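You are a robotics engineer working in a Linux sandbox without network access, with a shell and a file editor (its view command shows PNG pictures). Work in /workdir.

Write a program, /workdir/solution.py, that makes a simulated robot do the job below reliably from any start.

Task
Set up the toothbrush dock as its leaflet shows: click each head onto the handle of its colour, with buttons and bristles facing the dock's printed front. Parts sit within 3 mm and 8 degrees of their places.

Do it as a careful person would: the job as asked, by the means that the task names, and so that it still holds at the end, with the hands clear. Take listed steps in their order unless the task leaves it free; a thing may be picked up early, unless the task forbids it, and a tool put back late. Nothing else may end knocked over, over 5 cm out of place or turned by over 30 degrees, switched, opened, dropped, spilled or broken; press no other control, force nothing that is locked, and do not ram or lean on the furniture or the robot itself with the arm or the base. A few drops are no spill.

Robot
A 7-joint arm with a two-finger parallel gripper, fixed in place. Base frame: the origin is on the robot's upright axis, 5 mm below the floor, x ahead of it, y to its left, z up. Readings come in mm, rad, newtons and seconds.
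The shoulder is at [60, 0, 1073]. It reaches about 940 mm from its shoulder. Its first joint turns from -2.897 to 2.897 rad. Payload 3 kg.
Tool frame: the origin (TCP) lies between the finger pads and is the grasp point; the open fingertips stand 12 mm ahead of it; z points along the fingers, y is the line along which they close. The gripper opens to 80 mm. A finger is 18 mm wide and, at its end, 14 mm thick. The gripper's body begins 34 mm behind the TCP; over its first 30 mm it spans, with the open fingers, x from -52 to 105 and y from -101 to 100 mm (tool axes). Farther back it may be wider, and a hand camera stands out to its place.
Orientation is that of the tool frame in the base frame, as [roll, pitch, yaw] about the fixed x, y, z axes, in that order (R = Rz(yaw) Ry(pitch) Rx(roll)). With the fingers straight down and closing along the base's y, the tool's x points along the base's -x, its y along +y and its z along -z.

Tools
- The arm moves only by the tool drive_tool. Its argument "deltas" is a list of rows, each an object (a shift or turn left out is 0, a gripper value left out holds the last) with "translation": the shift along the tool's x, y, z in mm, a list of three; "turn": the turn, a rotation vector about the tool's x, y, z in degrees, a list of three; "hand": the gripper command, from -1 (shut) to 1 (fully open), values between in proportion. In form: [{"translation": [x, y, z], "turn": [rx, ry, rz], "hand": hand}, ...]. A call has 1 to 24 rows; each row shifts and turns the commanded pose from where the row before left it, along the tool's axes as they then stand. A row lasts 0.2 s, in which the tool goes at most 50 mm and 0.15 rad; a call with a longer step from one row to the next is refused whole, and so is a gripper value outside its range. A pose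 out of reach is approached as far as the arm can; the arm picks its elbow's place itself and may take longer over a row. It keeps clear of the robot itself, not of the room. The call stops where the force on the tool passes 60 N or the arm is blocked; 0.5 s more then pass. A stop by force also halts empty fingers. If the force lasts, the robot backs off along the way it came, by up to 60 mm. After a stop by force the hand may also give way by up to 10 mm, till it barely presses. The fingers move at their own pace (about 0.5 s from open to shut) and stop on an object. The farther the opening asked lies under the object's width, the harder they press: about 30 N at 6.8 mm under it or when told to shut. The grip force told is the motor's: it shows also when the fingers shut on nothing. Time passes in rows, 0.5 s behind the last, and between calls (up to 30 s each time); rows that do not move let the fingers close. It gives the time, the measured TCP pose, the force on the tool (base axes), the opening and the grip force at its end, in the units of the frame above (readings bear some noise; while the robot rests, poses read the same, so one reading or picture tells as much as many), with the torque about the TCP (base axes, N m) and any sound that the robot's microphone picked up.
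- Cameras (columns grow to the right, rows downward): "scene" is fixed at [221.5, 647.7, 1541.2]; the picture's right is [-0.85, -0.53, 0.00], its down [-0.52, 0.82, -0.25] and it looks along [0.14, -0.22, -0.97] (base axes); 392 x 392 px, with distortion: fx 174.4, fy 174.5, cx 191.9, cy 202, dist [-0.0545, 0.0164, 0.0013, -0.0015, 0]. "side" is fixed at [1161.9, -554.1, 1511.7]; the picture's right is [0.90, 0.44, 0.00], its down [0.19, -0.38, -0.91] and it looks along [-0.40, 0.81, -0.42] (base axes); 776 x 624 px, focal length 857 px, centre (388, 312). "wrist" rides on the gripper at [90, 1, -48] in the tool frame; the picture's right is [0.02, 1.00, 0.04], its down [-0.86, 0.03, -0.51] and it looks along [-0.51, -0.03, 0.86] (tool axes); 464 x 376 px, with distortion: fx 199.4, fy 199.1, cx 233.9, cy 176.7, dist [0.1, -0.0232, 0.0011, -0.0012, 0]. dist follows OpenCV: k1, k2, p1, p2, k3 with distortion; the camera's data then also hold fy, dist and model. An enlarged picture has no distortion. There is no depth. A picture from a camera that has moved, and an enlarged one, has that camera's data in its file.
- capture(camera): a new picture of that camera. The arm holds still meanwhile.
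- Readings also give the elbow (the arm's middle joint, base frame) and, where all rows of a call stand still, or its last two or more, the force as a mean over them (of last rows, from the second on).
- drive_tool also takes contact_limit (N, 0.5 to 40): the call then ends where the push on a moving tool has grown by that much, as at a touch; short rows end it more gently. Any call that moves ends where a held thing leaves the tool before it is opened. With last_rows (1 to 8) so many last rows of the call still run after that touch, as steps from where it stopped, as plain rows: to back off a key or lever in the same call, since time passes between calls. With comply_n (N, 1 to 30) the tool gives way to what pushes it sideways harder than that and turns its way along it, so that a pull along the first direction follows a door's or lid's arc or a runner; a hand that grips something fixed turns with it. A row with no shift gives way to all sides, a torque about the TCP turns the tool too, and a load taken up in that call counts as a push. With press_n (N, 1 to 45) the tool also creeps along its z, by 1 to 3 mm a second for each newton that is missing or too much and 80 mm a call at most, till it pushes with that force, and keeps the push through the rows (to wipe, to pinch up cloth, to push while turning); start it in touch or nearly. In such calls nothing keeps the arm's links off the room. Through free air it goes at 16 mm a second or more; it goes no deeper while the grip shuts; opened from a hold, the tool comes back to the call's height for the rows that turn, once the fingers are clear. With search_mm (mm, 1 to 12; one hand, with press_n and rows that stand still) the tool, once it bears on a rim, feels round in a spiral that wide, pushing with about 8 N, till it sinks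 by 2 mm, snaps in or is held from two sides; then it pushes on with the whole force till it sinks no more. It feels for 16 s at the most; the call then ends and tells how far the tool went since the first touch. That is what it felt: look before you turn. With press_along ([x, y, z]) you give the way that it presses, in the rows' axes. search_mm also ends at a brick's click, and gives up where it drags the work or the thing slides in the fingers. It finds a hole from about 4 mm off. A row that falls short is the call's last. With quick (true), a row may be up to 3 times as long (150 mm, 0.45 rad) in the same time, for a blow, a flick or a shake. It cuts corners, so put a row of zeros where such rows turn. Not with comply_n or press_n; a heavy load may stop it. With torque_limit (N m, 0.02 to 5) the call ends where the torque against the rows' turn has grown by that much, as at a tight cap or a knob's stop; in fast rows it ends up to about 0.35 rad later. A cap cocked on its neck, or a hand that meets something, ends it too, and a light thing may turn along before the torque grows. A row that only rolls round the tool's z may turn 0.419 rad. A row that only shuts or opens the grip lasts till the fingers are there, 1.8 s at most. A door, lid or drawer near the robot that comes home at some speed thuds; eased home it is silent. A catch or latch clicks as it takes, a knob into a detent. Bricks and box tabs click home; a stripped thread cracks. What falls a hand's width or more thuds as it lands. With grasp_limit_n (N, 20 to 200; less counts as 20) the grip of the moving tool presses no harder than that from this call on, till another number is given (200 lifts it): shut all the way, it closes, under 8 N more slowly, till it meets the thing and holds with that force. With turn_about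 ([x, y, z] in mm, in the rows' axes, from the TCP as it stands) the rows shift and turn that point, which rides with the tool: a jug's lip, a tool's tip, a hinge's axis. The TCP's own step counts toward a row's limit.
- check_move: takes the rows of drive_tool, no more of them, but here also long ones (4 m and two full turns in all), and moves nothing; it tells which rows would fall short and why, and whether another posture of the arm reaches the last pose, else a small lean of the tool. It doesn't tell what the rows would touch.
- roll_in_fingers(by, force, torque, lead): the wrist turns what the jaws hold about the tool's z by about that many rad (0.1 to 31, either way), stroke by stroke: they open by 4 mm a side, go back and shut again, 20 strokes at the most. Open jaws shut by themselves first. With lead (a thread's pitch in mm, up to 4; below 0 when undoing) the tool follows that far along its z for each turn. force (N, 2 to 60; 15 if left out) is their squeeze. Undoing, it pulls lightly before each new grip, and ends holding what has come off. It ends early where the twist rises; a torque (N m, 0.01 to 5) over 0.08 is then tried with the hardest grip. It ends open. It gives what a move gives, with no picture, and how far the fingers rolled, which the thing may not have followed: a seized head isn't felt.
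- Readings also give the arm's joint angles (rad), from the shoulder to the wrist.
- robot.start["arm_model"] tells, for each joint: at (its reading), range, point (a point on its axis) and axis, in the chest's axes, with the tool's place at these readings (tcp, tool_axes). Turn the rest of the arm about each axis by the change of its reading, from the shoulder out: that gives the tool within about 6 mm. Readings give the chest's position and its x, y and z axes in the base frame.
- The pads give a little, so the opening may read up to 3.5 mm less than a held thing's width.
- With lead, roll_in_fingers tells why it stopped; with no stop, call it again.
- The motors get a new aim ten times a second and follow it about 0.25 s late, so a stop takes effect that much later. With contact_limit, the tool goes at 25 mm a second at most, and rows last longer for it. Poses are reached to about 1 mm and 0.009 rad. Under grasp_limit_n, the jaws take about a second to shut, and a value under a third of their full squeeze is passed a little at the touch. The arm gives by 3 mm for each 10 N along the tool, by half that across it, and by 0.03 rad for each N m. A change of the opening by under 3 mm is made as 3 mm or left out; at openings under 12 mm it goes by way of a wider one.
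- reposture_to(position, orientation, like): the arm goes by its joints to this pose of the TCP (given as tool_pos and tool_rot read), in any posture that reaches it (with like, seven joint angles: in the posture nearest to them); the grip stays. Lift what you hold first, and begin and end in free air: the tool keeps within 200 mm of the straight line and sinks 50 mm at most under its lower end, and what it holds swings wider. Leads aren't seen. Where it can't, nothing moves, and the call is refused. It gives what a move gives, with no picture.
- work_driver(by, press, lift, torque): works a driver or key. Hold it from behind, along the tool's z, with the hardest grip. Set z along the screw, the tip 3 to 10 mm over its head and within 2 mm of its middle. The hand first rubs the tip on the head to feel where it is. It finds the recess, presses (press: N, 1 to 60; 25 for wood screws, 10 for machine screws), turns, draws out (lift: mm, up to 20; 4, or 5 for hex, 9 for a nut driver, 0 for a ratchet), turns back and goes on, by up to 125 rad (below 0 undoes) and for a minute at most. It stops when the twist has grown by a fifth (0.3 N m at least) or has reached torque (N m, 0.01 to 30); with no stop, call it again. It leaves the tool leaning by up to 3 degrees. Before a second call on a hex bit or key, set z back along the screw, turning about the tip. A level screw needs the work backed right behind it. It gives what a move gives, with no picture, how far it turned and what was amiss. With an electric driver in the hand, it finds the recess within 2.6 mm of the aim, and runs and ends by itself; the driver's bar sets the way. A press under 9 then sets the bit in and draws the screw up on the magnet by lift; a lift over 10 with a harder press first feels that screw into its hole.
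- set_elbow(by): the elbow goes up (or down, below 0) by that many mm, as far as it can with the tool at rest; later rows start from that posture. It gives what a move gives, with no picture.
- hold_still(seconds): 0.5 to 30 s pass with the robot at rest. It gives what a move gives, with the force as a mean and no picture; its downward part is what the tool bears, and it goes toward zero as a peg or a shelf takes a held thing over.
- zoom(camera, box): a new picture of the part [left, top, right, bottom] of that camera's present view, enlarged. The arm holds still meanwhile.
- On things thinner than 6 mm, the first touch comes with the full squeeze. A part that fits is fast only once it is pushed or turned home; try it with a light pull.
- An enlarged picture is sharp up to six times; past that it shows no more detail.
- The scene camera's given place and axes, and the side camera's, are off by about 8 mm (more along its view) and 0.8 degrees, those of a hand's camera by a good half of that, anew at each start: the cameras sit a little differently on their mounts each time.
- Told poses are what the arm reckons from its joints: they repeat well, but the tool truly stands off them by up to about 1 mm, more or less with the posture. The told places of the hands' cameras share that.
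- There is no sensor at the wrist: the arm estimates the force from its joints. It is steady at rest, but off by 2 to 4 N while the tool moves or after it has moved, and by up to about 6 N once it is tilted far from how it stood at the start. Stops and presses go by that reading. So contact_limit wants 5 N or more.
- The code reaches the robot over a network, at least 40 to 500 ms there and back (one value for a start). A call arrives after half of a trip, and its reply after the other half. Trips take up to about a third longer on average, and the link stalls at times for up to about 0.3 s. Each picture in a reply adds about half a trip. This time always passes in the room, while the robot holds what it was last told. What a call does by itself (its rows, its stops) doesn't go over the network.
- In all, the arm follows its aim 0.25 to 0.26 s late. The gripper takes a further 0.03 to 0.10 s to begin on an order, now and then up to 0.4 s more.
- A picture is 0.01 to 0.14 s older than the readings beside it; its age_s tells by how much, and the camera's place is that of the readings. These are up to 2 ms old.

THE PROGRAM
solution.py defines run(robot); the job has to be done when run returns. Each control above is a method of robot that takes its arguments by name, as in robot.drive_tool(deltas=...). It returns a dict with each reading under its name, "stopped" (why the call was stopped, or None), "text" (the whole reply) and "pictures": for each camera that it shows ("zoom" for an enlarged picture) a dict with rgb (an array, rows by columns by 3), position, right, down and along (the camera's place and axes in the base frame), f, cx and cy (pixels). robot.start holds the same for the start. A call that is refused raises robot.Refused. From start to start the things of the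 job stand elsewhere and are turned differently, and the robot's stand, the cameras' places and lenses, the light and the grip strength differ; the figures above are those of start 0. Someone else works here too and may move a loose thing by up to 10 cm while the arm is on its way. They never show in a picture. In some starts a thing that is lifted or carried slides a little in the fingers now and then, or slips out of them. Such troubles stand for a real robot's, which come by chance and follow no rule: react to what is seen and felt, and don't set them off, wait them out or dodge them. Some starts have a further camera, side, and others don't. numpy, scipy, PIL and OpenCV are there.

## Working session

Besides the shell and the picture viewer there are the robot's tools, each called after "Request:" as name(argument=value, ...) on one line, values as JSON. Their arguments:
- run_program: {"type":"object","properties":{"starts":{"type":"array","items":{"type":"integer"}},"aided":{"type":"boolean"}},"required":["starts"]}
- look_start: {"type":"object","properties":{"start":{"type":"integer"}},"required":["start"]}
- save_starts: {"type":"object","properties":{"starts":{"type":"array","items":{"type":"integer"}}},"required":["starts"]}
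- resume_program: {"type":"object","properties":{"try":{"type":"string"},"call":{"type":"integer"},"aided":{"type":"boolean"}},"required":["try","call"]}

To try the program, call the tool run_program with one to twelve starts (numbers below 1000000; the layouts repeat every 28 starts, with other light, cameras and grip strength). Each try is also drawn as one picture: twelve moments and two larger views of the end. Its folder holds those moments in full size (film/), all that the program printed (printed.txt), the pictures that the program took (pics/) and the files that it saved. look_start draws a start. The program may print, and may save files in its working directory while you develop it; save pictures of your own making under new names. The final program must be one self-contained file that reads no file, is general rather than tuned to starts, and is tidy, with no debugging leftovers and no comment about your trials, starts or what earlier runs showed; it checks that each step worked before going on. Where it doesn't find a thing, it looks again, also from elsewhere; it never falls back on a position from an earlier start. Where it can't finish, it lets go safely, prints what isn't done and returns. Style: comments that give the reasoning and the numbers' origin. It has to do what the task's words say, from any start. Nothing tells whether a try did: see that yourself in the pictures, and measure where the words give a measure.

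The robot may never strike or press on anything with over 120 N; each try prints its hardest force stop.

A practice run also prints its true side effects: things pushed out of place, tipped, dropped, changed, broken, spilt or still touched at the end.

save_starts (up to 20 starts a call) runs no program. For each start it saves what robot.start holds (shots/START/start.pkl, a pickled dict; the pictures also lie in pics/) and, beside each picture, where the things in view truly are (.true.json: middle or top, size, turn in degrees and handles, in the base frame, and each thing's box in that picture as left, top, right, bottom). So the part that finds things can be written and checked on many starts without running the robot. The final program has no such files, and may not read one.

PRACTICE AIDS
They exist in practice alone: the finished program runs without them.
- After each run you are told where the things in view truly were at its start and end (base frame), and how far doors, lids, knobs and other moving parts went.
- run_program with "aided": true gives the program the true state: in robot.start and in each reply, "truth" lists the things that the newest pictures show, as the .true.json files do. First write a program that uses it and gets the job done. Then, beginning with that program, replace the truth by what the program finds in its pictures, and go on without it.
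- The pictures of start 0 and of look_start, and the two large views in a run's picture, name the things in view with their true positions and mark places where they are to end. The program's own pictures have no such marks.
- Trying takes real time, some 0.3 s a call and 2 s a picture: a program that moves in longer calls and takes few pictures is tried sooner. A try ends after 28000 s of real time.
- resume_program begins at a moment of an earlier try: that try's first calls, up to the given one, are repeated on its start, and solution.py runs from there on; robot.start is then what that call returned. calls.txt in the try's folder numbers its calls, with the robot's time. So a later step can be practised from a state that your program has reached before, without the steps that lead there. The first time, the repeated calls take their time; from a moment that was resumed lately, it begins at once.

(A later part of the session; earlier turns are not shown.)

```bash
cd /workdir && cat src/s40_arm.py src/s45_eye.py src/s50_plan.py
```

```text
# ----------------------------------------------------------------------------
# The arm
# ----------------------------------------------------------------------------

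class Trouble(Exception):
    """A step did not work out; the message says how."""


def hand_pose(place, yaw, tilt=0.0):
    """Fingers down and the camera looking along `yaw`; tilt swings the fingers that way."""
    return standing(place, yaw) @ turn('y', 180 - tilt)


def straight(A, B, step=25.0):
    """Poses from A (left out) to B, at most `step` mm and 0.14 rad apart."""
    change = untwist(inverse(A) @ B)
    count = int(max(norm(change[:3]) / step, norm(change[3:]) / 0.14)) + 1
    return [A @ twist(change * share) for share in np.linspace(0, 1, count + 1)[1:]]


class Arm:
    """Moves by absolute poses, and a model of what the arm can reach."""

    def __init__(self, robot):
        self.robot, self.reply = robot, robot.start
        self.aim = self.T    # rows add to the commanded pose, which differs a little from the told one
        self.load = []    # boxes round what the fingers hold, in the tool's axes
        model = robot.start['arm_model']
        joints, axes = np.array(model['point']), np.array(model['axis'])
        self.shoulder = robot.start['chest position'] + joints[0]
        self.upper, self.fore = norm(joints[3] - joints[1]), norm(joints[4] - joints[3])
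        self.crank = np.arccos(unit(joints[4] - joints[3]) @ axes[4])
        hand = model['tcp'] - joints[5]
        self.hand_length = hand @ axes[6]
        self.hand_offset = norm(hand - self.hand_length * axes[6])
        self.roll_range = np.degrees(model['range'][6])

    @property
    def T(self):
        return pose(self.reply['tool_pos'], Rotation.from_euler('xyz', self.reply['tool_rot']).as_matrix())

    @property
    def width(self):
        return self.reply['width']

    @property
    def force(self):
        return np.array(self.reply.get('mean force', self.reply['force']))

    def heard(self, *sounds):
        return any(sound in line for line in self.reply['text'].splitlines() if 'heard' in line for sound in sounds)

    def bearing(self, place):
        return heading(place - self.shoulder)

    def wrist(self, T):
        """With the elbow up: the wrist's centre, the forearm's axis, and the way from there to the hand."""
        z = T[:3, 2]
        root = T[:3, 3] - self.hand_length * z
        forearm = unit((root - self.shoulder) * [1, 1, 0])
        for _ in range(4):
            aside = unit(forearm - (forearm @ z) * z)
            centre = root - self.hand_offset * aside
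            span = centre - self.shoulder
            length = norm(span)
            corner = (self.fore ** 2 + length ** 2 - self.upper ** 2) / (2 * self.fore * length)
            rise = np.arcsin(span[2] / length) - np.arccos(np.clip(corner, -1, 1)) - self.crank
            forearm = unit(span * [1, 1, 0]) * np.cos(rise) + UP * np.sin(rise)
        return centre, forearm, aside

    def roll(self, T):
        """The last joint's angle in degrees."""
        aside, middle = self.wrist(T)[2], self.roll_range.mean()
        return middle + wrap(np.degrees(np.arctan2(aside @ T[:3, 1], -aside @ T[:3, 0])) - middle)

    def slack(self, T):
        """By how many mm the arm could stretch farther."""
        return self.upper + self.fore - 4 - norm(self.wrist(T)[0] - self.shoulder)

    def spare(self, T):
        """Room to the nearest limit of stretch (mm) or of a wrist joint (degrees); under 0: none."""
        centre, forearm, _ = self.wrist(T)
        z, level = T[:3, 2], unit(np.cross(UP, forearm))
        return min(self.slack(T),
                   # Nearer, the arm folds up and the elbow swings out behind.
                   (centre - self.shoulder) @ unit((T[:3, 3] - self.shoulder) * [1, 1, 0]) - 240,
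                   np.degrees(np.arccos(forearm @ z)) - 15,    # a straight wrist is singular
                   140 - abs(heading([z @ np.cross(level, forearm), z @ level])),    # the forearm's twist
                   np.ptp(self.roll_range) / 2 - 10 - abs(self.roll(T) - self.roll_range.mean()))

    def between(self, A, B):
        """Poses from A (left out) to B, along which the last joint turns evenly, so within its range.

        If the wrist would straighten on the way, the hand comes upright in the middle."""
        ends = []
        for T in (A, B):
            axis = np.cross(-UP, T[:3, 2])
            ends.append(np.r_[T[:3, 3], unit(axis) * np.arctan2(norm(axis), -T[2, 2]), self.roll(T)])
        change = ends[1] - ends[0]
        count = int(max(norm(change[:3]) / 20, (norm(change[3:6]) + abs(np.radians(change[6]))) / 0.1)) + 1
        for righting in (0, 1):
            poses = []
            for share in np.linspace(0, 1, count + 1)[1:]:
                state = ends[0] + share * change
                state[3:6] *= 1 - righting * np.sin(np.pi * share)
                T = twist(state[:6]) @ hand_pose((0, 0, 0), 0)
                poses.append(T @ turn('z', state[6] - self.roll(T)))
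            if all(self.wrist(T)[1] @ T[:3, 2] < np.cos(np.radians(15)) for T in poses):
                break
        return poses

    def drive(self, poses, **options):
        """One row for each pose, or more if the step is too long. Tells whether all of them ran."""
        rows = []
        for goal in poses:
            for T in straight(self.aim, goal, 45):
                step = untwist(inverse(self.aim) @ T)
                rows.append({'translation': step[:3].tolist(), 'turn': np.degrees(step[3:]).tolist()})
                self.aim = T
        for first in range(0, len(rows), 24):
            self.reply = self.robot.drive_tool(deltas=rows[first:first + 24], **options)
            if self.reply['stopped'] or 'out of reach' in self.reply['text']:
                self.aim = self.T
                return False
        return True

    def follow(self, poses, **options):
        if not self.drive(poses, **options):
            raise Trouble(f"a move ended early ({self.reply['stopped'] or 'out of reach'})")

    def move(self, goal):
        return self.drive(self.between(self.aim, goal))

    def go(self, goal, step=25.0, **options):
        self.follow(straight(self.aim, goal, step), **options)

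    def ease(self, goal, stages=4, **options):
        """A short move through free air, in stages that even out the reckoning of the aim.

        The joints come to rest up to 0.7 mm off at the tool, anew each time, so each stage's
        miss counts only by its share of the mean."""
        for k in range(stages):
            self.aim = self.aim @ twist(untwist(inverse(self.aim) @ self.T) / (k + 1))
            self.go(shifted(goal, UP * 1.3 * (stages - 1 - k)), step=10, **options)

    def jaws(self, opening, **options):
        hand = float(np.clip(opening / 40 - 1, -1, 1))
        self.reply = self.robot.drive_tool(deltas=[{'hand': hand}, {}, {}], **options)


class Eye:
    """The hand camera."""

    def __init__(self, arm):
        self.arm, self.lens = arm, arm.robot.start['pictures']['wrist']
        self.seat = inverse(arm.T) @ View(self.lens).told
        self.size = np.array(self.lens['rgb'].shape[1::-1])
        self.mount = np.eye(4)    # from the told seat to the true one

    def view(self, points=None, border=4):
        """An enlarged picture round these points, or the whole field without distortion."""
        arm, low, high = self.arm, np.zeros(2), self.size
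        if points is not None:
            local = carry(inverse(arm.T @ self.seat @ self.mount), points)
            flat = np.clip(local[:, :2] / np.maximum(local[:, 2:], 1), -1.4, 1.4)
            bend = 1 + self.lens['dist'][0] * norm(flat) ** 2 + self.lens['dist'][1] * norm(flat) ** 4
            uv = flat * bend[:, None] * self.lens['f'] + [self.lens['cx'], self.lens['cy']]
            # Past six times there is no more detail.
            half = self.size / 2 * np.clip(np.max((np.ptp(uv, axis=0) + 2 * border) / self.size), 1 / 6, 1)
            middle = np.clip((uv.min(0) + uv.max(0)) / 2, half, self.size - half)
            low, high = np.maximum(middle - half, 0), np.minimum(middle + half, self.size)
        reply = arm.robot.zoom(camera='wrist', box=np.r_[low, high].tolist())
        fingers = [Body(FINGER, arm.T @ turn('z', side) @ pose((0, arm.width / 2, 0))) for side in (0, 180)]
        return View(reply['pictures']['zoom'], self.mount, fingers)

    def round_about(self, place, radius):
        """A picture that reaches this many mm to either side of a place."""
        return self.view(place + np.outer((-radius, radius), self.arm.T[:3, 1]))

    def stance(self, place, yaw, slant, distance, room, steps=()):
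        """A hand pose that sees `place` along `yaw`, about `slant` degrees off the upright.

        Where that is out of reach or not free, the hand leans, backs away or lets the place
        move off the picture's middle, as little as will do. None if nothing does. The
        same has to hold for each of the steps aside from that pose."""
        out = turn('z', self.arm.bearing(place))
        changes = itertools.product(range(-25, 45, 5), range(0, 20, 5), range(0, 200, 40))
        for outward, off, back in sorted(changes, key=lambda c: abs(c[0]) + c[1] + c[2] / 8):
            T = out @ turn('y', -outward) @ inverse(out) @ hand_pose((0, 0, 0), yaw, slant - 25)
            sight = (T @ turn('y', -25 - off))[:3, 2]    # the fingers show at 56 degrees
            T[:3, 3] = place - sight * (distance + back) - T[:3, :3] @ self.seat[:3, 3]
            poses = [T, *(T @ pose(step) for step in steps)]
            if min(map(self.arm.spare, poses)) > 3 and all(room.clearance(P, self.arm.width, self.arm.load) > 20 for P in poses):
                return T
        return None


# ----------------------------------------------------------------------------
# Planning: how to hold a part, and which way to take it
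# ----------------------------------------------------------------------------

# The hand as boxes (low and high corner) in the tool's axes: the underside, the body, the
# box at its back, the camera with its bracket, the flange. From the told spans and pictures.
HAND = np.array([[(-21, -101, -44), (21, 101, -34)], [(-32, -101, -150), (32, 101, -44)],
                 [(-52, -17, -85), (-30, 17, -39)], [(30, -18, -85), (112, 18, -39)],
                 [(-46, -46, -215), (46, 46, -100)]])
PADS = np.array([0.0, 0.0, 3.0])    # the pads' middle, from the TCP
TOUCH = 14.0    # N: well over the force reading's error, and harmless to any part
HOVER = 45.0    # this far over a grip the hand stops to look, and a part is out of any seat
REGRIP = 2.0    # the cost of a second grip; passing something at 10 mm costs as much


def fingers(opening):
    """Boxes of both fingers: the tip with its pad, the shank, the root."""
    one = np.array([[(-9, 0, -6), (9, 15, 12)], [(-10, 8, -12), (10, 19, -6)],
                    [(-10, 8, -18), (10, 23, -12)], [(-11, 8, -34), (11, 26.5, -18)]])
    return np.r_[one + (0, opening / 2, 0), -(one + (0, opening / 2, 0)) * (1, 1, -1)]


def gap(boxes, points, most=25):
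    """The least distance from points to boxes, counted up to `most`; under 0 for a point inside."""
    points = points[np.all((points > boxes.min((0, 1)) - most) & (points < boxes.max((0, 1)) + most), 1)]
    for a, b in boxes:
        over = abs(points - (a + b) / 2) - abs(b - a) / 2
        over = over[over.max(1) < most]
        most = np.min(norm(np.maximum(over, 0)) + np.minimum(over.max(1), 0), initial=most)
    return most


def lowest(boxes, T):
    """The height of each box's lowest corner."""
    return T[2, 3] + np.minimum(boxes[:, 0] * T[2, :3], boxes[:, 1] * T[2, :3]).sum(1)


@dataclasses.dataclass(eq=False)
class Grip:
    T: np.ndarray         # the hand's pose in the part's frame
    width: float          # of the part, between the pads
    opening: float        # to come in with
    cost: float = 0.0
    roll: float = 0.0     # degrees by which the closing pads will roll the part square
    rough: bool = False   # good enough to stand the part up on the flat, but not to seat it


class Room:
    """What the hand has to keep clear of: the counter, known bodies and the clutter's points."""

    def __init__(self, arm, counter, bodies, clutter):
        self.arm, self.counter, self.clutter = arm, counter, clutter
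        self.cloud = np.concatenate([body.cloud() for body in bodies])

    def clearance(self, T, opening, load=(), rough=0):
        """Free mm round the hand and the boxes of what it holds, counted up to 25.

        rough: the height allowed for flat things on the counter, which are not mapped."""
        boxes = np.array([*HAND, *fingers(opening), *load])
        lows = lowest(boxes, T)
        known, clutter = (points[(points[:, 2] > lows.min() - 25) & (abs(points[:, 0] - T[0, 3]) < 250)
                                 & (abs(points[:, 1] - T[1, 3]) < 250)] for points in (self.cloud, self.clutter))
        # The wrist's two joints make a lump of about 80 mm round their centre.
        unsure = min(gap(boxes, carry(inverse(T), clutter), 50),
                     np.min(norm(clutter - self.arm.wrist(T)[0]), initial=np.inf) - 80)
        return min(gap(boxes, carry(inverse(T), known)), unsure / 2,    # clutter is known less well
                   (lows.min() - self.counter - rough) * 2, (lows[:len(HAND)].min() - self.counter - 8) / 2)

    def risk(self, T, opening, rise=HOVER):
        """The cost of bringing the hand straight down to T; infinite if it cannot be done."""
        spare = min(self.arm.spare(T), self.arm.spare(shifted(T, rise * UP)))
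        clear = 25
        for height in (0, 20, 45, 80):
            if spare < 2 or clear < 2:
                return np.inf
            clear = min(clear, self.clearance(shifted(T, height * UP), opening))
        return 20 / clear + 10 / spare if clear >= 2 else np.inf

    def drawn_in(self, T, least=0):
        """T moved toward the robot by at least so many mm, and until it is within reach."""
        inward = unit((self.arm.shoulder - T[:3, 3]) * [1, 1, 0])
        pulls = (pull for pull in range(least, 300, 5) if self.arm.slack(shifted(T, inward * pull)) >= 0)
        return shifted(T, inward * next(pulls, least))

    def route(self, goal):
        """Poses that take the hand up, across and down to the goal, as low as is safe."""
        start, opening, load = self.arm.aim, self.arm.width, self.arm.load
        best = (np.inf, None)
        # Bowing toward the robot may take a part out over the floor, so that is the dearer way.
        for cost, rise, bow in sorted((rise + bow * (2 if load else 1), rise, bow)
                                      for rise in range(0, 250, 20) for bow in (0, 50, 100)):
            if cost >= best[0]:
                break
            level = max(start[2, 3], goal[2, 3]) + rise
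            one, other = (shifted(T, (level - T[2, 3]) * UP) for T in (start, goal))
            across = self.arm.between(one, other)
            poses = []
            for leg in (straight(start, one, 20), across, straight(other, goal, 20)):
                for k, T in enumerate(leg):
                    poses.append(self.drawn_in(T, min(bow, 20 * (k + 1), 20 * (len(leg) - 1 - k)) * (leg is across)))
                    # Straight up and down was checked when the grip was chosen.
                    if cost < best[0] and (leg is across or np.any(poses[-1] != T)):
                        cost += max(20 - self.clearance(poses[-1], opening, load, 25), 0) ** 3 / 10
                        cost += max(-self.arm.spare(poses[-1]), 0)
                poses.append(poses[-1])    # a pause, or the lagging arm would cut the corner
            best = min(best, (cost, poses), key=lambda way: way[0])
        return best[1]

    def options(self, grips, places, rise=HOVER):
        """(cost, grip) of the grips that are free with the part at one of these places, best first."""
        costs = ((grip.cost + self.risk(T @ grip.T, grip.opening, rise), grip) for T in places for grip in grips)
        return sorted((option for option in costs if option[0] < np.inf), key=lambda option: option[0])

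    def best_move(self, options, places, rise=HOVER):
        best = (np.inf, None, None)
        for (cost, grip), T in itertools.product(options, places):
            if cost + 1 < best[0]:    # no risk is much under 1
                move = (cost + self.risk(T @ grip.T, grip.opening, rise), grip, T)
                best = min(best, move, key=lambda move: move[0])
        return best

    def plan(self, part, taking, goals, rests):
        """(cost, grip, place) of the part's next move: to a goal, or first to one of the rests.

        A part that lies, or stands turned the wrong way, may have no grip that will do at both
        ends. It is then set down at a rest, turned as suits, and taken anew."""
        best = self.best_move([option for option in taking if not option[1].rough], goals, part.rise)
        giving = None
        for rest in rests:
            if not taking or best[0] < taking[0][0] + REGRIP + 3:    # no regrip can be cheaper
                break
            giving = giving or self.options(part.grips, goals, part.rise)
            cost, grip, _ = self.best_move(taking[:12], [rest])
            if cost < best[0]:
                cost += REGRIP + self.best_move(giving[:8], [rest])[0]
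                best = min(best, (cost, grip, rest), key=lambda move: move[0])
        return best
```

```bash
cd /workdir && cat src/s55_parts.py src/s60_scene.py
```

```text
@dataclasses.dataclass(eq=False)
class Part(Body):
    """A part of the set. Places and sizes are at scale 1; T is None while it is not found."""

    name: str
    shape: Shape
    paint: str
    seat: tuple              # its foot's place on the dock
    depth: float             # how far it goes into or onto that seat
    holds: list              # (hand yaws, the pads' middle, the width there, cost) in its own frame
    waists: list             # (hand yaws, height, width, cost): where to take it when it lies
    rests: list              # places on the dock where it stands safely, turned any way
    stand: Shape = None      # what it stands on or in on the tray
    period: int = 360        # the turn after which it looks the same
    squeeze: float = 200     # N; 200 is the full grip, 20 the lightest
    push: float = TOUCH      # N, the most that seating it may take
    rise: float = HOVER      # from how high it has to come straight down to its seat
    base: 'Part' = None      # the handle that it clicks onto
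    under: 'Part' = None     # the cover that will hide it
    T: np.ndarray = None
    scale: float = 1.0
    last: np.ndarray = None  # where it was when it went missing
    checked: bool = False    # seen in its seat since it was put there
    clicked: bool = False

    def clears_hand(self, T):
        return gap(HAND, carry(inverse(T), self.shape.cloud * self.scale), 4) > 3

    def girth(self, T):
        """Its width between the pads of a hand at T."""
        x, y, z = (carry(inverse(T), self.shape.points * self.scale) - PADS).T
        return 2 * np.max(abs(y[(abs(x) < 9) & (abs(z) < 9)]), initial=0)

    def slides(self, T, narrowing):
        """The slides down through the pads that would let the fingers close by so much, likeliest first.

        Where the part tapers, this tells a slide better than a picture does."""
        misses = np.array([abs(self.girth(T) - self.girth(shifted(T, UP * slide)) - narrowing) for slide in range(45)])
        fitting = np.flatnonzero(misses < 0.3 + 0.15 * narrowing)
        if not len(fitting):
            return np.arange(0, 13, 3)
        return fitting[::3][:8] if len(fitting) > 7 else np.array([misses.argmin()])

    def grips(self):
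        """Grips from above, for the part as it stands."""
        grips = []
        for yaws, middle, width, cost in self.holds:
            for yaw, tilt in itertools.product(yaws, range(-60, 61, 10)):
                T = hand_pose(np.multiply(middle, self.scale), yaw, tilt) @ pose(-PADS)
                if self.clears_hand(T):
                    grips.append(Grip(T, width * self.scale, width * self.scale + 7, cost + (tilt / 25) ** 2))
        return grips

    def side_grips(self):
        """Grips across the part as it lies or leans. The hand slants toward the part's foot,
        so that it shares the quarter turn between taking and setting down."""
        cloud, down = self.cloud(), -self.T[2, :3]
        grips = []
        for (yaws, height, width, cost), way, slant, tips in itertools.product(
                self.waists, (1, -1), range(-15, 46, 10), (2.2, 3.5)):
            yaw, tilt = heading(way * down), way * (lean(self.T) - slant)
            roll = min((wrap(square - yaw) for square in yaws), key=abs)
            T = hand_pose(UP * height * self.scale, yaw, tilt) @ pose(-PADS)
            # The fingertips stay `tips` mm over what the part lies on.
            T = shifted(T, -down * max(cloud[:, 2].min() + tips - lowest(fingers(0), self.T @ T).min(), 0))
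            x, y, z = carry(inverse(self.T @ T), cloud).T
            between = abs(y[(abs(x) < 12) & (abs(z) < 15)])
            if abs(roll) < 50 and len(between) and self.clears_hand(T):
                grips.append(Grip(T, width * self.scale, min(2 * between.max() + 8, 80),
                                  cost + (tilt / 25) ** 2 + abs(roll) / 8 + 3 * tips, roll, rough=True))
        return grips


def leaflet_steps():
    """The parts, grouped by the leaflet's steps 2 to 6; within a step their order is free."""
    faces, sides, all_round, any_way = (0, 180), (90, 270), range(0, 360, 15), range(360)
    plate = [(-112, 0, PLATE), (-20, -33, PLATE), (-62, -34, PLATE)]

    cover = Part('cover', COVER, None, (76, 24, PLATE), 8,
                 [(faces, (x, 0, 74), 33.4, abs(x) / 15) for x in (0, -15, 15)] + [(sides, (0, 0, 74), 57.4, 0.5)],
                 [(faces, 62, 33.4, 0), (sides, 62, 57.4, 0)],
                 [(-112, 0, 28)], period=180, squeeze=25, push=35, rise=95)
    # A head is held by its disc; off the pads' middle, if a neighbour stands close.
    head = ([(faces, (x, -2.9, 59), 12.8, abs(x) / 2) for x in (0, -4, 4)]
            + [(sides, (0, y, 59), 13, 1 + abs(y) / 2) for y in (0, -5, 5)],
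            [(any_way, 18, 14, 1), (sides, 59, 13, 0), (faces, 59, 12.8, 2), (any_way, 44, 7, 4)], plate, PEG)
    spares = [Part(f'{side} yellow head', head_shape('yellow'), 'yellow', (x, 24, 28), 18, *head,
                   push=25, under=cover) for side, x in (('right', 88), ('left', 64))]
    floss = Part('floss box', FLOSS, 'orange', (62, -33, PLATE), 10,
                 [(faces, (x, 0, 36), 16, abs(x) / 10) for x in (0, -13, 13)] + [(sides, (0, 0, 37), 38, 1)],
                 [(faces, 33, 16, 0), (sides, 33, 38, 0)], plate, period=180, squeeze=35)
    tube = Part('toothpaste tube', TUBE, 'green', (128, -22, PLATE), 14,
                [(faces, (0, 0, 90), 12.5, 0), (faces, (0, 0, 100), 9.5, 2)],
                [(sides, 60, 31.6, 0), (sides, 75, 34.3, 1), (faces, 60, 20, 0), (faces, 75, 16, 1)], plate,
                RING, period=180, squeeze=20)
    cup = Part('cup', CUP, 'blue', (-112, 0, PLATE), 8, [(all_round[::2], (0, 0, 64), 56.6, 0)],
               [(any_way, 50, 54.5, 0), (any_way, 62, 56, 1)], [(-112, 0, PLATE)], period=45, squeeze=20)
    handles = [Part(f'{paint} handle', handle_shape(paint), paint, (x, 10, PLATE), 22,
                    # As low as the shaft lets the hand come, for higher up it tapers ever more.
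                    [(all_round, (0, 0, z), 27, (z - 104) / 4) for z in (104, 107, 109, 111, 113)],
                    [(any_way, 70, 28, 0), (any_way, 88, 28, 0.5)], [(x, 10, PLATE), *plate[1:]], RING,
                    rise=105)    # so high, its foot shows clear of the socket of its colour
               for paint, x in (('teal', -45), ('pink', 10))]
    heads = [Part(f'{handle.paint} head', head_shape(handle.paint), handle.paint, (*handle.seat[:2], PLATE + 122),
                  22, *head, push=46, base=handle) for handle in handles]
    return [spares, [cover], [tube, floss, cup], handles, heads]


# ----------------------------------------------------------------------------
# The scene: what stands where
# ----------------------------------------------------------------------------

# (side, slant, distance) of views that together show a thing from all round.
ALL_ROUND = [(-60, 35, 280), (20, 35, 280), (100, 35, 280), (180, 25, 280)]


class Scene:
    def __init__(self, arm, parts):
        self.arm, self.eye, self.parts = arm, Eye(arm), parts
        self.dock, self.measured = None, False
        self.points = self.clutter = np.zeros((0, 3))
        self.stands = []    # the tray's pegs and rings
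        self.spots = []    # places on the tray where a part has stood free, so they are flat

    def bodies(self, *but):
        return [body for body in (self.dock, *self.parts) if body.T is not None and body not in but]

    def room(self, *but):
        return Room(self.arm, self.dock.T[2, 3], self.bodies(*but) + self.stands, self.clutter)

    def place(self, spot, yaw=0):
        return self.dock.T @ standing(np.multiply(spot, self.dock.scale), yaw)

    def on_dock(self, part):
        return np.all(abs(self.dock.own(part.T[:3, 3])[:2]) < DOCK.high[:2])

    def face(self, place, side, slant, distance, steps=()):
        """Turns the camera on a place, from `side` degrees off the dock's front, if it can."""
        room = self.room()
        T = self.eye.stance(place, heading(self.dock.T[:3, 1]) + side, slant, distance, room, steps)
        if T is not None and not self.arm.drive(room.route(T)) and self.arm.reply['stopped']:
            raise Trouble(f"a move ended early ({self.arm.reply['stopped']})")
        return T is not None and norm((self.arm.T - T)[:3, 3]) < 30

    def circle(self, place, radius, stances):
        return [self.eye.round_about(place, radius) for stance in stances if self.face(place, *stance)]

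    def sidesteps(self, place):
        """Views for a relief, from high over the counter's front."""
        steps = [(0, 0, 0), (50, 0, 20), (0, 45, 0), (-40, 0, -15), (0, -60, 0)]
        if not any(self.face(place, side, 35, 380, steps) for side in (0, -30, 30)):
            return []
        middle = self.arm.aim
        views = [self.eye.round_about(place, 300) for step in steps if self.arm.move(middle @ pose(step))]
        return views if len(views) > 3 else []

    def add_clutter(self, *clouds):
        """Keeps the points that stand high and belong to no known body, each as a column."""
        floor = self.dock.T[2, 3] + 32    # the hand's body seldom comes lower
        points = np.concatenate([self.points, *clouds])
        points = thinned(points[points[:, 2] > floor], 5)
        points = self.points = points[apart(points, self.bodies(), 22)]
        points = points[cKDTree(points).query_ball_point(points, 22, return_length=True) >= 18]    # not strays
        columns = (points[:, None] - np.outer(np.arange(0, 400, 8), UP)).reshape(-1, 3)
        self.clutter = thinned(columns[columns[:, 2] > floor], 8)

    def spot_dock(self, scale=1.0):
        """Sweeps the hand camera round, beginning where the fixed camera is aimed."""
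        arm, fixed = self.arm, self.arm.robot.start['pictures']['scene']
        first = arm.bearing(np.add(fixed['position'], np.multiply(fixed['along'], 700)))
        arm.move(shifted(arm.aim, UP * max(arm.shoulder[2] + 110 - arm.aim[2, 3], 0)))
        for tilt, swing in itertools.product((10, 25), (0, -25, 25, -50, 50, -80, 80)):
            if arm.move(standing(arm.shoulder, first + swing) @ hand_pose((400 + 3 * tilt, 0, 110), 0, tilt)):
                score, dock = find_dock(self.eye.view(), scale)
                if score > SEEN:
                    return dock
        raise Trouble('the dock was not found')

    def measure(self):
        """Finds the dock and what stands round it, and calibrates the camera on the way."""
        self.dock = self.spot_dock()
        sets = [views for views in (self.sidesteps(self.dock.at((x, 0, 110))) for x in (-130, 130)) if views]
        far = [view for views in sets for view in views[::2]]
        self.eye.mount, self.dock = calibrate(far, self.dock)
        self.map(sets)
        near = self.circle(self.dock.at((-15, 0, 30)), 160,
                           [(0, 50, 280), (-70, 30, 230), (0, 20, 200), (80, 30, 230), (170, 30, 230)])
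        self.eye.mount, self.dock = calibrate(far[::2] + near, self.dock)
        note('cal', deg(self.eye.mount), self.dock.T[:3, 3], self.dock.scale, len(near))  #D
        self.map(sets)
        for part in self.parts:
            part.scale = self.dock.scale
        self.measured = True

    def map(self, sets):
        for view in itertools.chain(*sets):
            view.T = view.told @ self.eye.mount
        self.points = np.zeros((0, 3))
        self.add_clutter(*(relief(views)[0] for views in sets))

    def follow_dock(self):
        """Measures the dock anew, and looks round for it if it is gone from its place."""
        for _ in range(2):
            views = self.circle(self.dock.at((0, 0, 50)), 190, [(-35, 30, 280), (30, 30, 280)])
            others = self.bodies(self.dock)
            found = fit(self.dock, views, others, (9, 9, 0, 0, 0, 0.05, 0), (9, 5, 3, 1.5, 0.8))
            note('dock anew', agreement(found, views, others), found.T[:3, 3])  #D
            if agreement(found, views, others) > SEEN:
                self.move_dock(found)
                return self.review(views, filter(self.on_dock, self.bodies(self.dock)))
            found = self.spot_dock(self.dock.scale)
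            found.T[2, 3] = self.dock.T[2, 3]
            self.move_dock(found)
        raise Trouble('the dock could not be measured')

    def move_dock(self, dock):
        """Takes over a new pose of the dock; what stands on it goes along."""
        for part in filter(self.on_dock, self.bodies(self.dock)):
            part.T = dock.T @ inverse(self.dock.T) @ part.T
        self.dock = dock

    def lose(self, part):
        part.last, part.T, part.checked = part.middle(), None, False

    def review(self, views, parts):
        """Notes which of these parts are gone: the views should show them, and do not."""
        for part in list(parts):
            if not (part.under and self.sits(part.under)):
                met, total = tally(part, views, self.bodies(part), 3.5)
                note(' review', part.name, met / (total + 1e-6), total) if met < 0.7 * total else 0  #D
                if met < 0.4 * (total - 70):    # a sliver may be hidden by something unknown
                    self.lose(part)

    def missing(self):
        """Tall before short, so that a handle is not taken for the head of its colour."""
        return sorted((part for part in self.parts if part.T is None),
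                      key=lambda part: (not part.paint, -part.shape.high[2]))

    def seek(self):
        """Looks for what is missing: where it was last, round what turns up, then along the counter."""
        places = [part.last for part in self.missing() if part.last is not None]
        places += list(self.dock.at([(x, y, 0) for y in (30, 250, -110) for x in (-390, -620, -150, 150, 400)]))
        while places and self.missing():
            found = self.look_round(np.r_[places.pop(0)[:2], self.dock.T[2, 3] + 70])
            if found:
                places.insert(0, np.mean([part.middle() for part in found], 0))

    def look_round(self, place):
        """Gives the missing parts that it finds round this place."""
        missing, views = self.missing(), self.sidesteps(place)
        if not views:
            return []
        points, colours = relief(views)
        self.add_clutter(points)
        near = norm(points[:, :2] - place[:2]) < 270    # farther out, few of the views show a thing
        cloud = points[near], colours[near]
        found = self.identify(missing, cloud, views[::2])
        if found:
            middle, radius = cv2.minEnclosingCircle(np.float32([part.middle()[:2] for part in found]))
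            close = self.circle(np.r_[middle, self.dock.T[2, 3] + 55], radius + 75, ALL_ROUND)
            found = self.identify(missing, cloud, views[:1] + close)
            fresh = [part for part in found if part.last is None]
            self.stands += [Body(part.stand, part.T, part.scale) for part in fresh if part.stand]
            self.spots += [part.T[:3, 3] for part in fresh if not part.stand]
        for part in self.missing():
            if part.last is not None or len(self.missing()) < 3:    # else this is just the wrong place
                self.identify_fallen(part, cloud, views[::2])
        self.add_clutter()
        return [part for part in missing if part.T is not None]

    def identify(self, parts, cloud, views):
        for part in parts:
            part.T = None
            score, found = find_standing(part, cloud, views, self.bodies(), self.dock)
            part.T = found.T if score > SEEN + 0.05 else None
            note('found', part.name, len(views), score, found and err(found))  #D
        return [part for part in parts if part.T is not None]

    def identify_fallen(self, part, cloud, views):
        """A first match from afar only tells where to take a closer look."""
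        score, found = find_fallen(part, cloud, views, self.bodies(), self.dock)
        note('fallen?', part.name, score, found and err(found))  #D
        if score > SEEN - 0.15:
            size = part.shape.high[2]
            views = self.circle(found.middle(), size / 2 + 45, ALL_ROUND) + views[:1]
            near = norm(cloud[0] - found.middle()) < size
            score, found = find_fallen(part, [column[near] for column in cloud], views, self.bodies(), self.dock)
            note('fallen!', part.name, len(views), score, found and err(found))  #D
            if score > SEEN + 0.1:
                part.T = found.T if lean(found.T) > 4 else standing(found.T[:3, 3], heading(found.T[:3, 0]))

    def off_seat(self, part):
        """By how many mm and degrees a part is off its place on the dock."""
        T = inverse(self.place(part.seat)) @ part.T
        middle = (0, 0, part.shape.high[2] / 2)
        turned = abs(wrap(heading(T[:3, 0]), part.period)) if part.period >= 180 else 0
        return norm(carry(T, middle) - middle), max(turned, lean(T))

    def sits(self, part):
        """The task allows 3 mm and 8 degrees. A part has to keep well within that at first, which
        leaves room for the measuring error; after that it is left alone up to the limit."""
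        return part.T is not None and np.all(np.less(self.off_seat(part), (3, 7) if part.checked else (2.2, 5)))

    def inspect(self, parts):
        """Measures these parts afresh from the dock's front. Tells whether all of them sit well."""
        corners = np.concatenate([part.corners() for part in parts])
        corners = np.r_[corners, self.dock.at([(-65, -45, PLATE), (100, 40, PLATE)])]
        middle = (corners.min(0) + corners.max(0)) / 2
        views = list(itertools.islice((self.eye.view(corners) for side in (-40, 10, 45, -15)
                                       if self.face(middle, side, 45, 260)), 2))
        dock = fit(self.dock, views, self.bodies(self.dock), (2, 2, 2, 0, 0, 0.005, 0), (3, 1.5, 0.8))
        if agreement(dock, views, self.bodies(self.dock)) < SEEN - 0.1:
            raise Trouble('the dock is not seen at its place')
        for view in views:    # the dock cannot have risen, so that much is the camera's error
            view.T = shifted(view.T, UP * (self.dock.T - dock.T)[2, 3])
        dock.T[2, 3] = self.dock.T[2, 3]
        self.move_dock(dock)
        for part in parts:
            others = self.bodies(part)
            found = fit(part, views, others, (2, 2, 4, 0.03, 0.03, 0.1, 0), (5, 3, 1.5, 0.8))
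            score = likeness(found, views, others)
            if part.period == 360:
                other_score, other = best_fit(spun(found), views, others, (1, 1, 1, 0.01, 0.01, 0.2, 0), 3)
                score, found = (other_score, other) if other_score > score + 0.05 else (score, found)
            note('inspect', part.name, len(views), score, *self.off_seat(found), err(found))  #D
            part.T = found.T
            if score < SEEN - 0.1:
                self.lose(part)
            part.checked = self.sits(part)
        return all(part.checked for part in parts)
```

```bash
cd /workdir && cat src/s70_job.py
```

```text
# ----------------------------------------------------------------------------
# The job
# ----------------------------------------------------------------------------

class Job:
    def __init__(self, robot):
        self.steps = leaflet_steps()
        self.parts = sum(self.steps, [])
        self.arm = Arm(robot)
        self.scene = Scene(self.arm, self.parts)
        self.eye = self.scene.eye
        self.held = self.grip = None
        self.expected = None    # the hand's pose in the held part's frame, as far as it is known without looking
        self.slides = [0]       # by how many mm the part may have slid from there
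        self.misses = []    # hand poses at which taking a part failed

    def do(self):
        """Works until all is seen in place. A job without mishap takes about 20 moves and checks."""
        troubles, unsure = [], True
        for _ in range(80):
            try:
                if unsure:
                    self.take_stock()
                unsure = False
                if self.work():
                    return
            except Trouble as trouble:
                note('TROUBLE', trouble)  #D
                troubles, unsure = [*troubles, str(trouble)], True
                self.back_off()
                if troubles.count(str(trouble)) > 3 or len(troubles) > 12:
                    raise
        raise Trouble('the parts do not stay in their places')

    def take_stock(self):
        if self.scene.measured:
            self.scene.follow_dock()
        else:
            self.scene.measure()
        if not self.held:
            self.scene.seek()

    def work(self):
        """Makes the next move or check. Tells whether the job is done."""
        if self.held:
            self.put(self.plan([self.held])[2])
            return False
        for step in self.steps:
            todo = [part for part in step if not self.scene.sits(part)]
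            if todo:
                if any(part.T is None for part in todo):
                    self.scene.seek()
                part, grip, place = self.plan(todo)
                self.take(part, grip)
                self.put(self.plan([part])[2] if grip.roll else place)
                return False
            if not all(part.checked for part in step):
                self.scene.inspect(step)
                return False
        # The spare heads are under the cover, and the last step has just been checked.
        return all(self.scene.inspect(step) for step in self.steps[1:-1])

    def back_off(self):
        arm = self.arm
        if self.held and arm.width < 2:
            self.hold(self.grip.T)
            self.scene.lose(self.held)
            self.held, arm.load = None, []
        if self.scene.dock:
            arm.drive(straight(arm.aim, self.scene.room().drawn_in(shifted(arm.aim, UP * 2 * HOVER)), 10))

    def plan(self, parts):
        """(part, grip, place) for the first of these parts that has a free move."""
        scene = self.scene
        for part in parts:
            if part.T is None:
                raise Trouble(f'the {part.name} was not found')
            if part.clicked:    # pulling at it would draw its handle out of the dock
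                raise Trouble(f'the {part.name} is clicked on, but does not sit true')
            room, tipped = scene.room(part), lean(part.T)
            if self.held:
                taking = [(0, self.grip)]
            else:
                grips = (part.grips if tipped < 25 else []) + (part.side_grips() if tipped > 8 else [])
                taking = sorted(((cost + self.doubt(part.T @ grip.T), grip) for cost, grip
                                 in room.options(grips, [part.T])), key=lambda option: option[0])
            goals = [scene.place(part.seat, yaw) for yaw in range(0, 360, part.period)]
            for spots in (scene.dock.at(part.rests), scene.spots):
                cost, grip, place = room.plan(part, taking, goals, self.rests(part, spots, taking))
                note('plan', part.name, len(taking), cost, grip and gripinfo(grip), grip and scene.dock.own(place[:3, 3]))  #D
                if grip:
                    return part, grip, place
        raise Trouble(f'there is no free way to move the {part.name}')

    def doubt(self, T):
        """An extra cost for a grip that is like one that failed."""
        return sum(4 for miss in self.misses if norm(untwist(inverse(miss) @ T) * [1, 1, 1, 25, 25, 25]) < 10)

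    def rests(self, part, spots, taking):
        """Poses at those of the spots that are free. A seat is no rest for a rough grip."""
        others, rough = self.scene.bodies(part, self.scene.dock), any(grip.rough for _, grip in taking)
        return [standing(spot, heading(self.scene.dock.T[:3, 0]) + yaw) for spot in spots
                if apart([spot + 10 * UP], others, part.shape.high[0] + 10)[0]
                and not (rough and self.is_seat(part, spot)) for yaw in range(0, 360, 15)]

    def is_seat(self, part, spot):
        return norm(self.scene.dock.own(spot) - part.seat) < 1

    def take(self, part, grip):
        arm, scene = self.arm, self.scene
        arm.jaws(grip.opening)
        arm.follow(scene.room().route(shifted(part.T @ grip.T, UP * HOVER)))
        near = [other for other in scene.bodies(part, scene.dock)
                if norm(other.middle() - part.middle()) < 220 and other.last is None]
        scene.review([self.eye.view()], near)
        if any(other.T is None for other in near):
            raise Trouble(f'something near the {part.name} has been moved')
        try:
            self.close_in(part, grip)
        except Trouble:
            self.misses.append(part.T @ grip.T)
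            scene.lose(part)
            arm.jaws(grip.opening)
            raise
        # Flat faces turn square to the pads as they close.
        T = pose((inverse(part.T) @ arm.T)[:3, 3], grip.T[:3, :3])
        self.held, self.grip = part, dataclasses.replace(grip, width=arm.width)
        self.expected = turn('z', grip.roll) @ T
        self.slides = part.slides(self.expected, 0)
        self.hold(self.expected)
        part.checked = False
        arm.go(shifted(arm.aim, UP * HOVER), step=8, contact_limit=25)

    def close_in(self, part, grip):
        """Looks from above, and again with the fingers beside the part, before they shut."""
        arm, others, views = self.arm, self.scene.bodies(part), []
        tipping = 0.05 if lean(part.T) > 4 else 0
        for _ in range(2):
            views.append(self.eye.view(part.corners(), 8))
            found = fit(part, views, others, (3, 3, 2, tipping, tipping, 0.1, 0), (5, 3, 1.5, 0.7))
            note(' see', deg(inverse(part.T) @ found.T), agreement(found, views[-1:], others), err(found))  #D
            if agreement(found, views[-1:], others) < SEEN - 0.1:
                raise Trouble(f'the {part.name} is no longer where it was')
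            part.T = found.T
            arm.ease(part.T @ grip.T, 2, contact_limit=12)
        arm.jaws(0, grasp_limit_n=part.squeeze)
        note(' shut', arm.width, grip.width, arm.reply['finger_force'])  #D
        if not max(grip.width - 5.5, 2) < arm.width < grip.width + 3:    # the pads give by up to 3.5 mm
            raise Trouble(f'the fingers did not close on the {part.name}')

    def hold(self, T):
        """Notes the hand's pose in the held part's frame, and the room that the part takes up."""
        part = self.held
        self.grip.T, part.T = T, self.arm.T @ inverse(T)
        cloud = carry(inverse(T), part.shape.cloud[np.argsort(part.shape.cloud[:, 2])] * part.scale)
        self.arm.load = [(piece.min(0), piece.max(0)) for piece in np.array_split(cloud, 4)]

    def in_hand(self, place):
        """Measures how the held part sits in the fingers. Gives the view, which also shows the place."""
        arm, part, grip = self.arm, self.held, self.grip
        if arm.width < 2:
            raise Trouble(f'the {part.name} slipped out of the fingers')
        if grip.width - arm.width > 0.3:
            slides = part.slides(self.expected, grip.width - arm.width)
            self.expected, self.slides, grip.width = shifted(self.expected, UP * slides[0]), slides - slides[0], arm.width
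        self.hold(self.expected)
        view = self.eye.view([*part.corners(), place[:3, 3]], 8)
        found = find_held(part, view, self.scene.bodies(part), arm.T, self.slides, bool(part.stand) or grip.rough)
        note(' held', deg(inverse(part.T) @ found.T), agreement(found, [view], self.scene.bodies(part)), err(found), arm.width, arm.reply['finger_force'])  #D
        if agreement(found, [view], self.scene.bodies(part)) > SEEN - 0.15:
            self.hold(inverse(found.T) @ arm.T)
        return view

    def sighted(self, place):
        """The place as it is seen beside the held part, so that the camera's errors cancel."""
        scene, part = self.scene, self.held
        views = [self.in_hand(place)]
        if not scene.on_dock(part):
            return place
        views.append(self.eye.round_about(place[:3, 3], 130))
        if part.base and self.is_seat(part, place[:3, 3]):
            base, spread = part.base, (1.5, 1.5, 0.4, 0.02, 0.02, 0, 0)
        else:
            base, spread = scene.dock, (2, 2, 0.4, 0, 0, 0.003, 0)
        found = fit(base, views, scene.bodies(base), spread, (3, 2, 1, 0.6))
        note(' base', deg(inverse(base.T) @ found.T), agreement(found, views, scene.bodies(base)))  #D
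        if agreement(found, views, scene.bodies(base)) < SEEN - 0.1:
            if self.grip.rough:    # so slanted, the camera may well look past the dock
                return place
            raise Trouble(f'the place for the {part.name} is not seen where it was')
        if base is part.base:
            return pose(found.at(UP * base.shape.high[2]) - UP * part.depth * part.scale, place[:3, :3])
        return found.T @ inverse(base.T) @ place

    def put(self, place):
        """Carries the held part to a place, lowers it till it bears, and lets go."""
        arm, part, grip = self.arm, self.held, self.grip
        seat = self.is_seat(part, place[:3, 3])
        depth, rise = (part.depth * part.scale, part.rise) if seat else (0, HOVER)
        arm.follow(self.scene.room(part).route(shifted(place @ grip.T, UP * rise)))
        # If it lands on the rim twice, the aim is varied along the camera's line of sight.
        for aside in (0, 0, 1.3, -1.3):
            left = self.lower(place, depth, aside * np.cross(arm.T[:3, 1], UP))
            if left < (depth - 4 if part.base else depth / 2) or (not seat and left < 5):
                break
            arm.go(shifted(arm.aim, UP * (rise - depth)), step=10)
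        else:
            grip.rough = True
            raise Trouble(f'the {part.name} does not go into its place')
        arm.jaws(grip.opening)
        self.held, arm.load, part.T = None, [], place
        arm.go(shifted(arm.aim, UP * HOVER), step=10, contact_limit=15)
        if seat and (not part.clicked if part.base else part.push > TOUCH and abs(left) > 2):
            self.press(part)

    def lower(self, place, depth, aside):
        """One try at lowering the held part. Gives the mm that it then still lacks."""
        arm, part, grip = self.arm, self.held, self.grip
        self.sighted(place)
        T = place @ grip.T
        if self.scene.room(part).clearance(T, arm.width) < -1 or arm.spare(T) < -5:
            raise Trouble(f'the {part.name} has slid so far that the hand would not be free')
        if arm.drive(straight(arm.aim, shifted(T, UP * (depth + 6)), 10), contact_limit=12):
            T = shifted(self.sighted(place), aside) @ grip.T
            self.push_home(part, T, depth)
        if arm.width < 2:
            raise Trouble(f'the {part.name} slipped out of the fingers')
        left = (arm.T - T)[2, 3]
        if left > max(0.8 * depth, 3):    # it stands on the rim, which tells how low it truly hangs
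            self.expected[2, 3], self.slides = grip.T[2, 3] + min(left - depth, 10), [0]
        return left

    def push_home(self, part, T, depth):
        """Lowers the hand from just over the seat's rim toward T, until the part bears.

        The arm gives like a spring, so each 3 mm of aim past a touch add about 5 N."""
        arm = self.arm
        arm.ease(shifted(T, UP * (depth + 2)))
        unloaded = arm.force[2]
        for height in np.arange(depth - 3, -40, -3.0):
            arm.drive([shifted(T, UP * height)] * 3)
            left, force = (arm.T - T)[2, 3], arm.force[2] - unloaded
            note('   push', height, left, force, (arm.T - T)[:2, 3])  #D
            part.clicked |= bool(part.base and depth) and arm.heard('snap', 'click')
            if left > 0.8 * depth or not depth:    # on a rim or on the flat, more force would only do harm
                enough = 9
            else:
                home = part.clicked if part.base else left < 2
                enough = part.push / 2 if home else part.push
            if (force > enough and left - height > 2) or left < (-4 if depth else -12) or arm.reply['stopped']:
                break
        arm.go(shifted(T, UP * left), step=4)

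    def press(self, part):
        """Presses a part home with the shut fingertips, where the grip alone could not."""
        arm = self.arm
        arm.jaws(0)
        T = pose(part.at(UP * part.shape.high[2]), arm.T[:3, :3]) @ pose(-12 * UP)
        self.push_home(part, T, part.depth * part.scale)
        arm.go(shifted(arm.aim, UP * HOVER), step=10)

    def let_go(self):
        """Stands what is still held on the nearest free flat spot."""
        part, scene = self.held, self.scene
        if part:
            self.grip.rough = True
            taking = [(0, self.grip)]
            rests = self.rests(part, [*scene.dock.at(part.rests), *scene.spots], taking)
            place = scene.room(part).best_move(taking, rests)[2]
            if place is not None:
                self.put(place)

    def report(self):
        for part in self.parts:
            if not part.checked:
                print(f'Not done: the {part.name} has not been seen in its place.')
            elif part.base and not part.clicked:
                print(f'Not done: the {part.name} was not heard to click.')


def run(robot):
    job = Job(robot)
    DEBUG['job'] = job  #D
    for action in (job.do, job.let_go):
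        try:
            action()
        except (Trouble, robot.Refused) as trouble:
            print(f'Stopped: {trouble}.')
    job.report()
```

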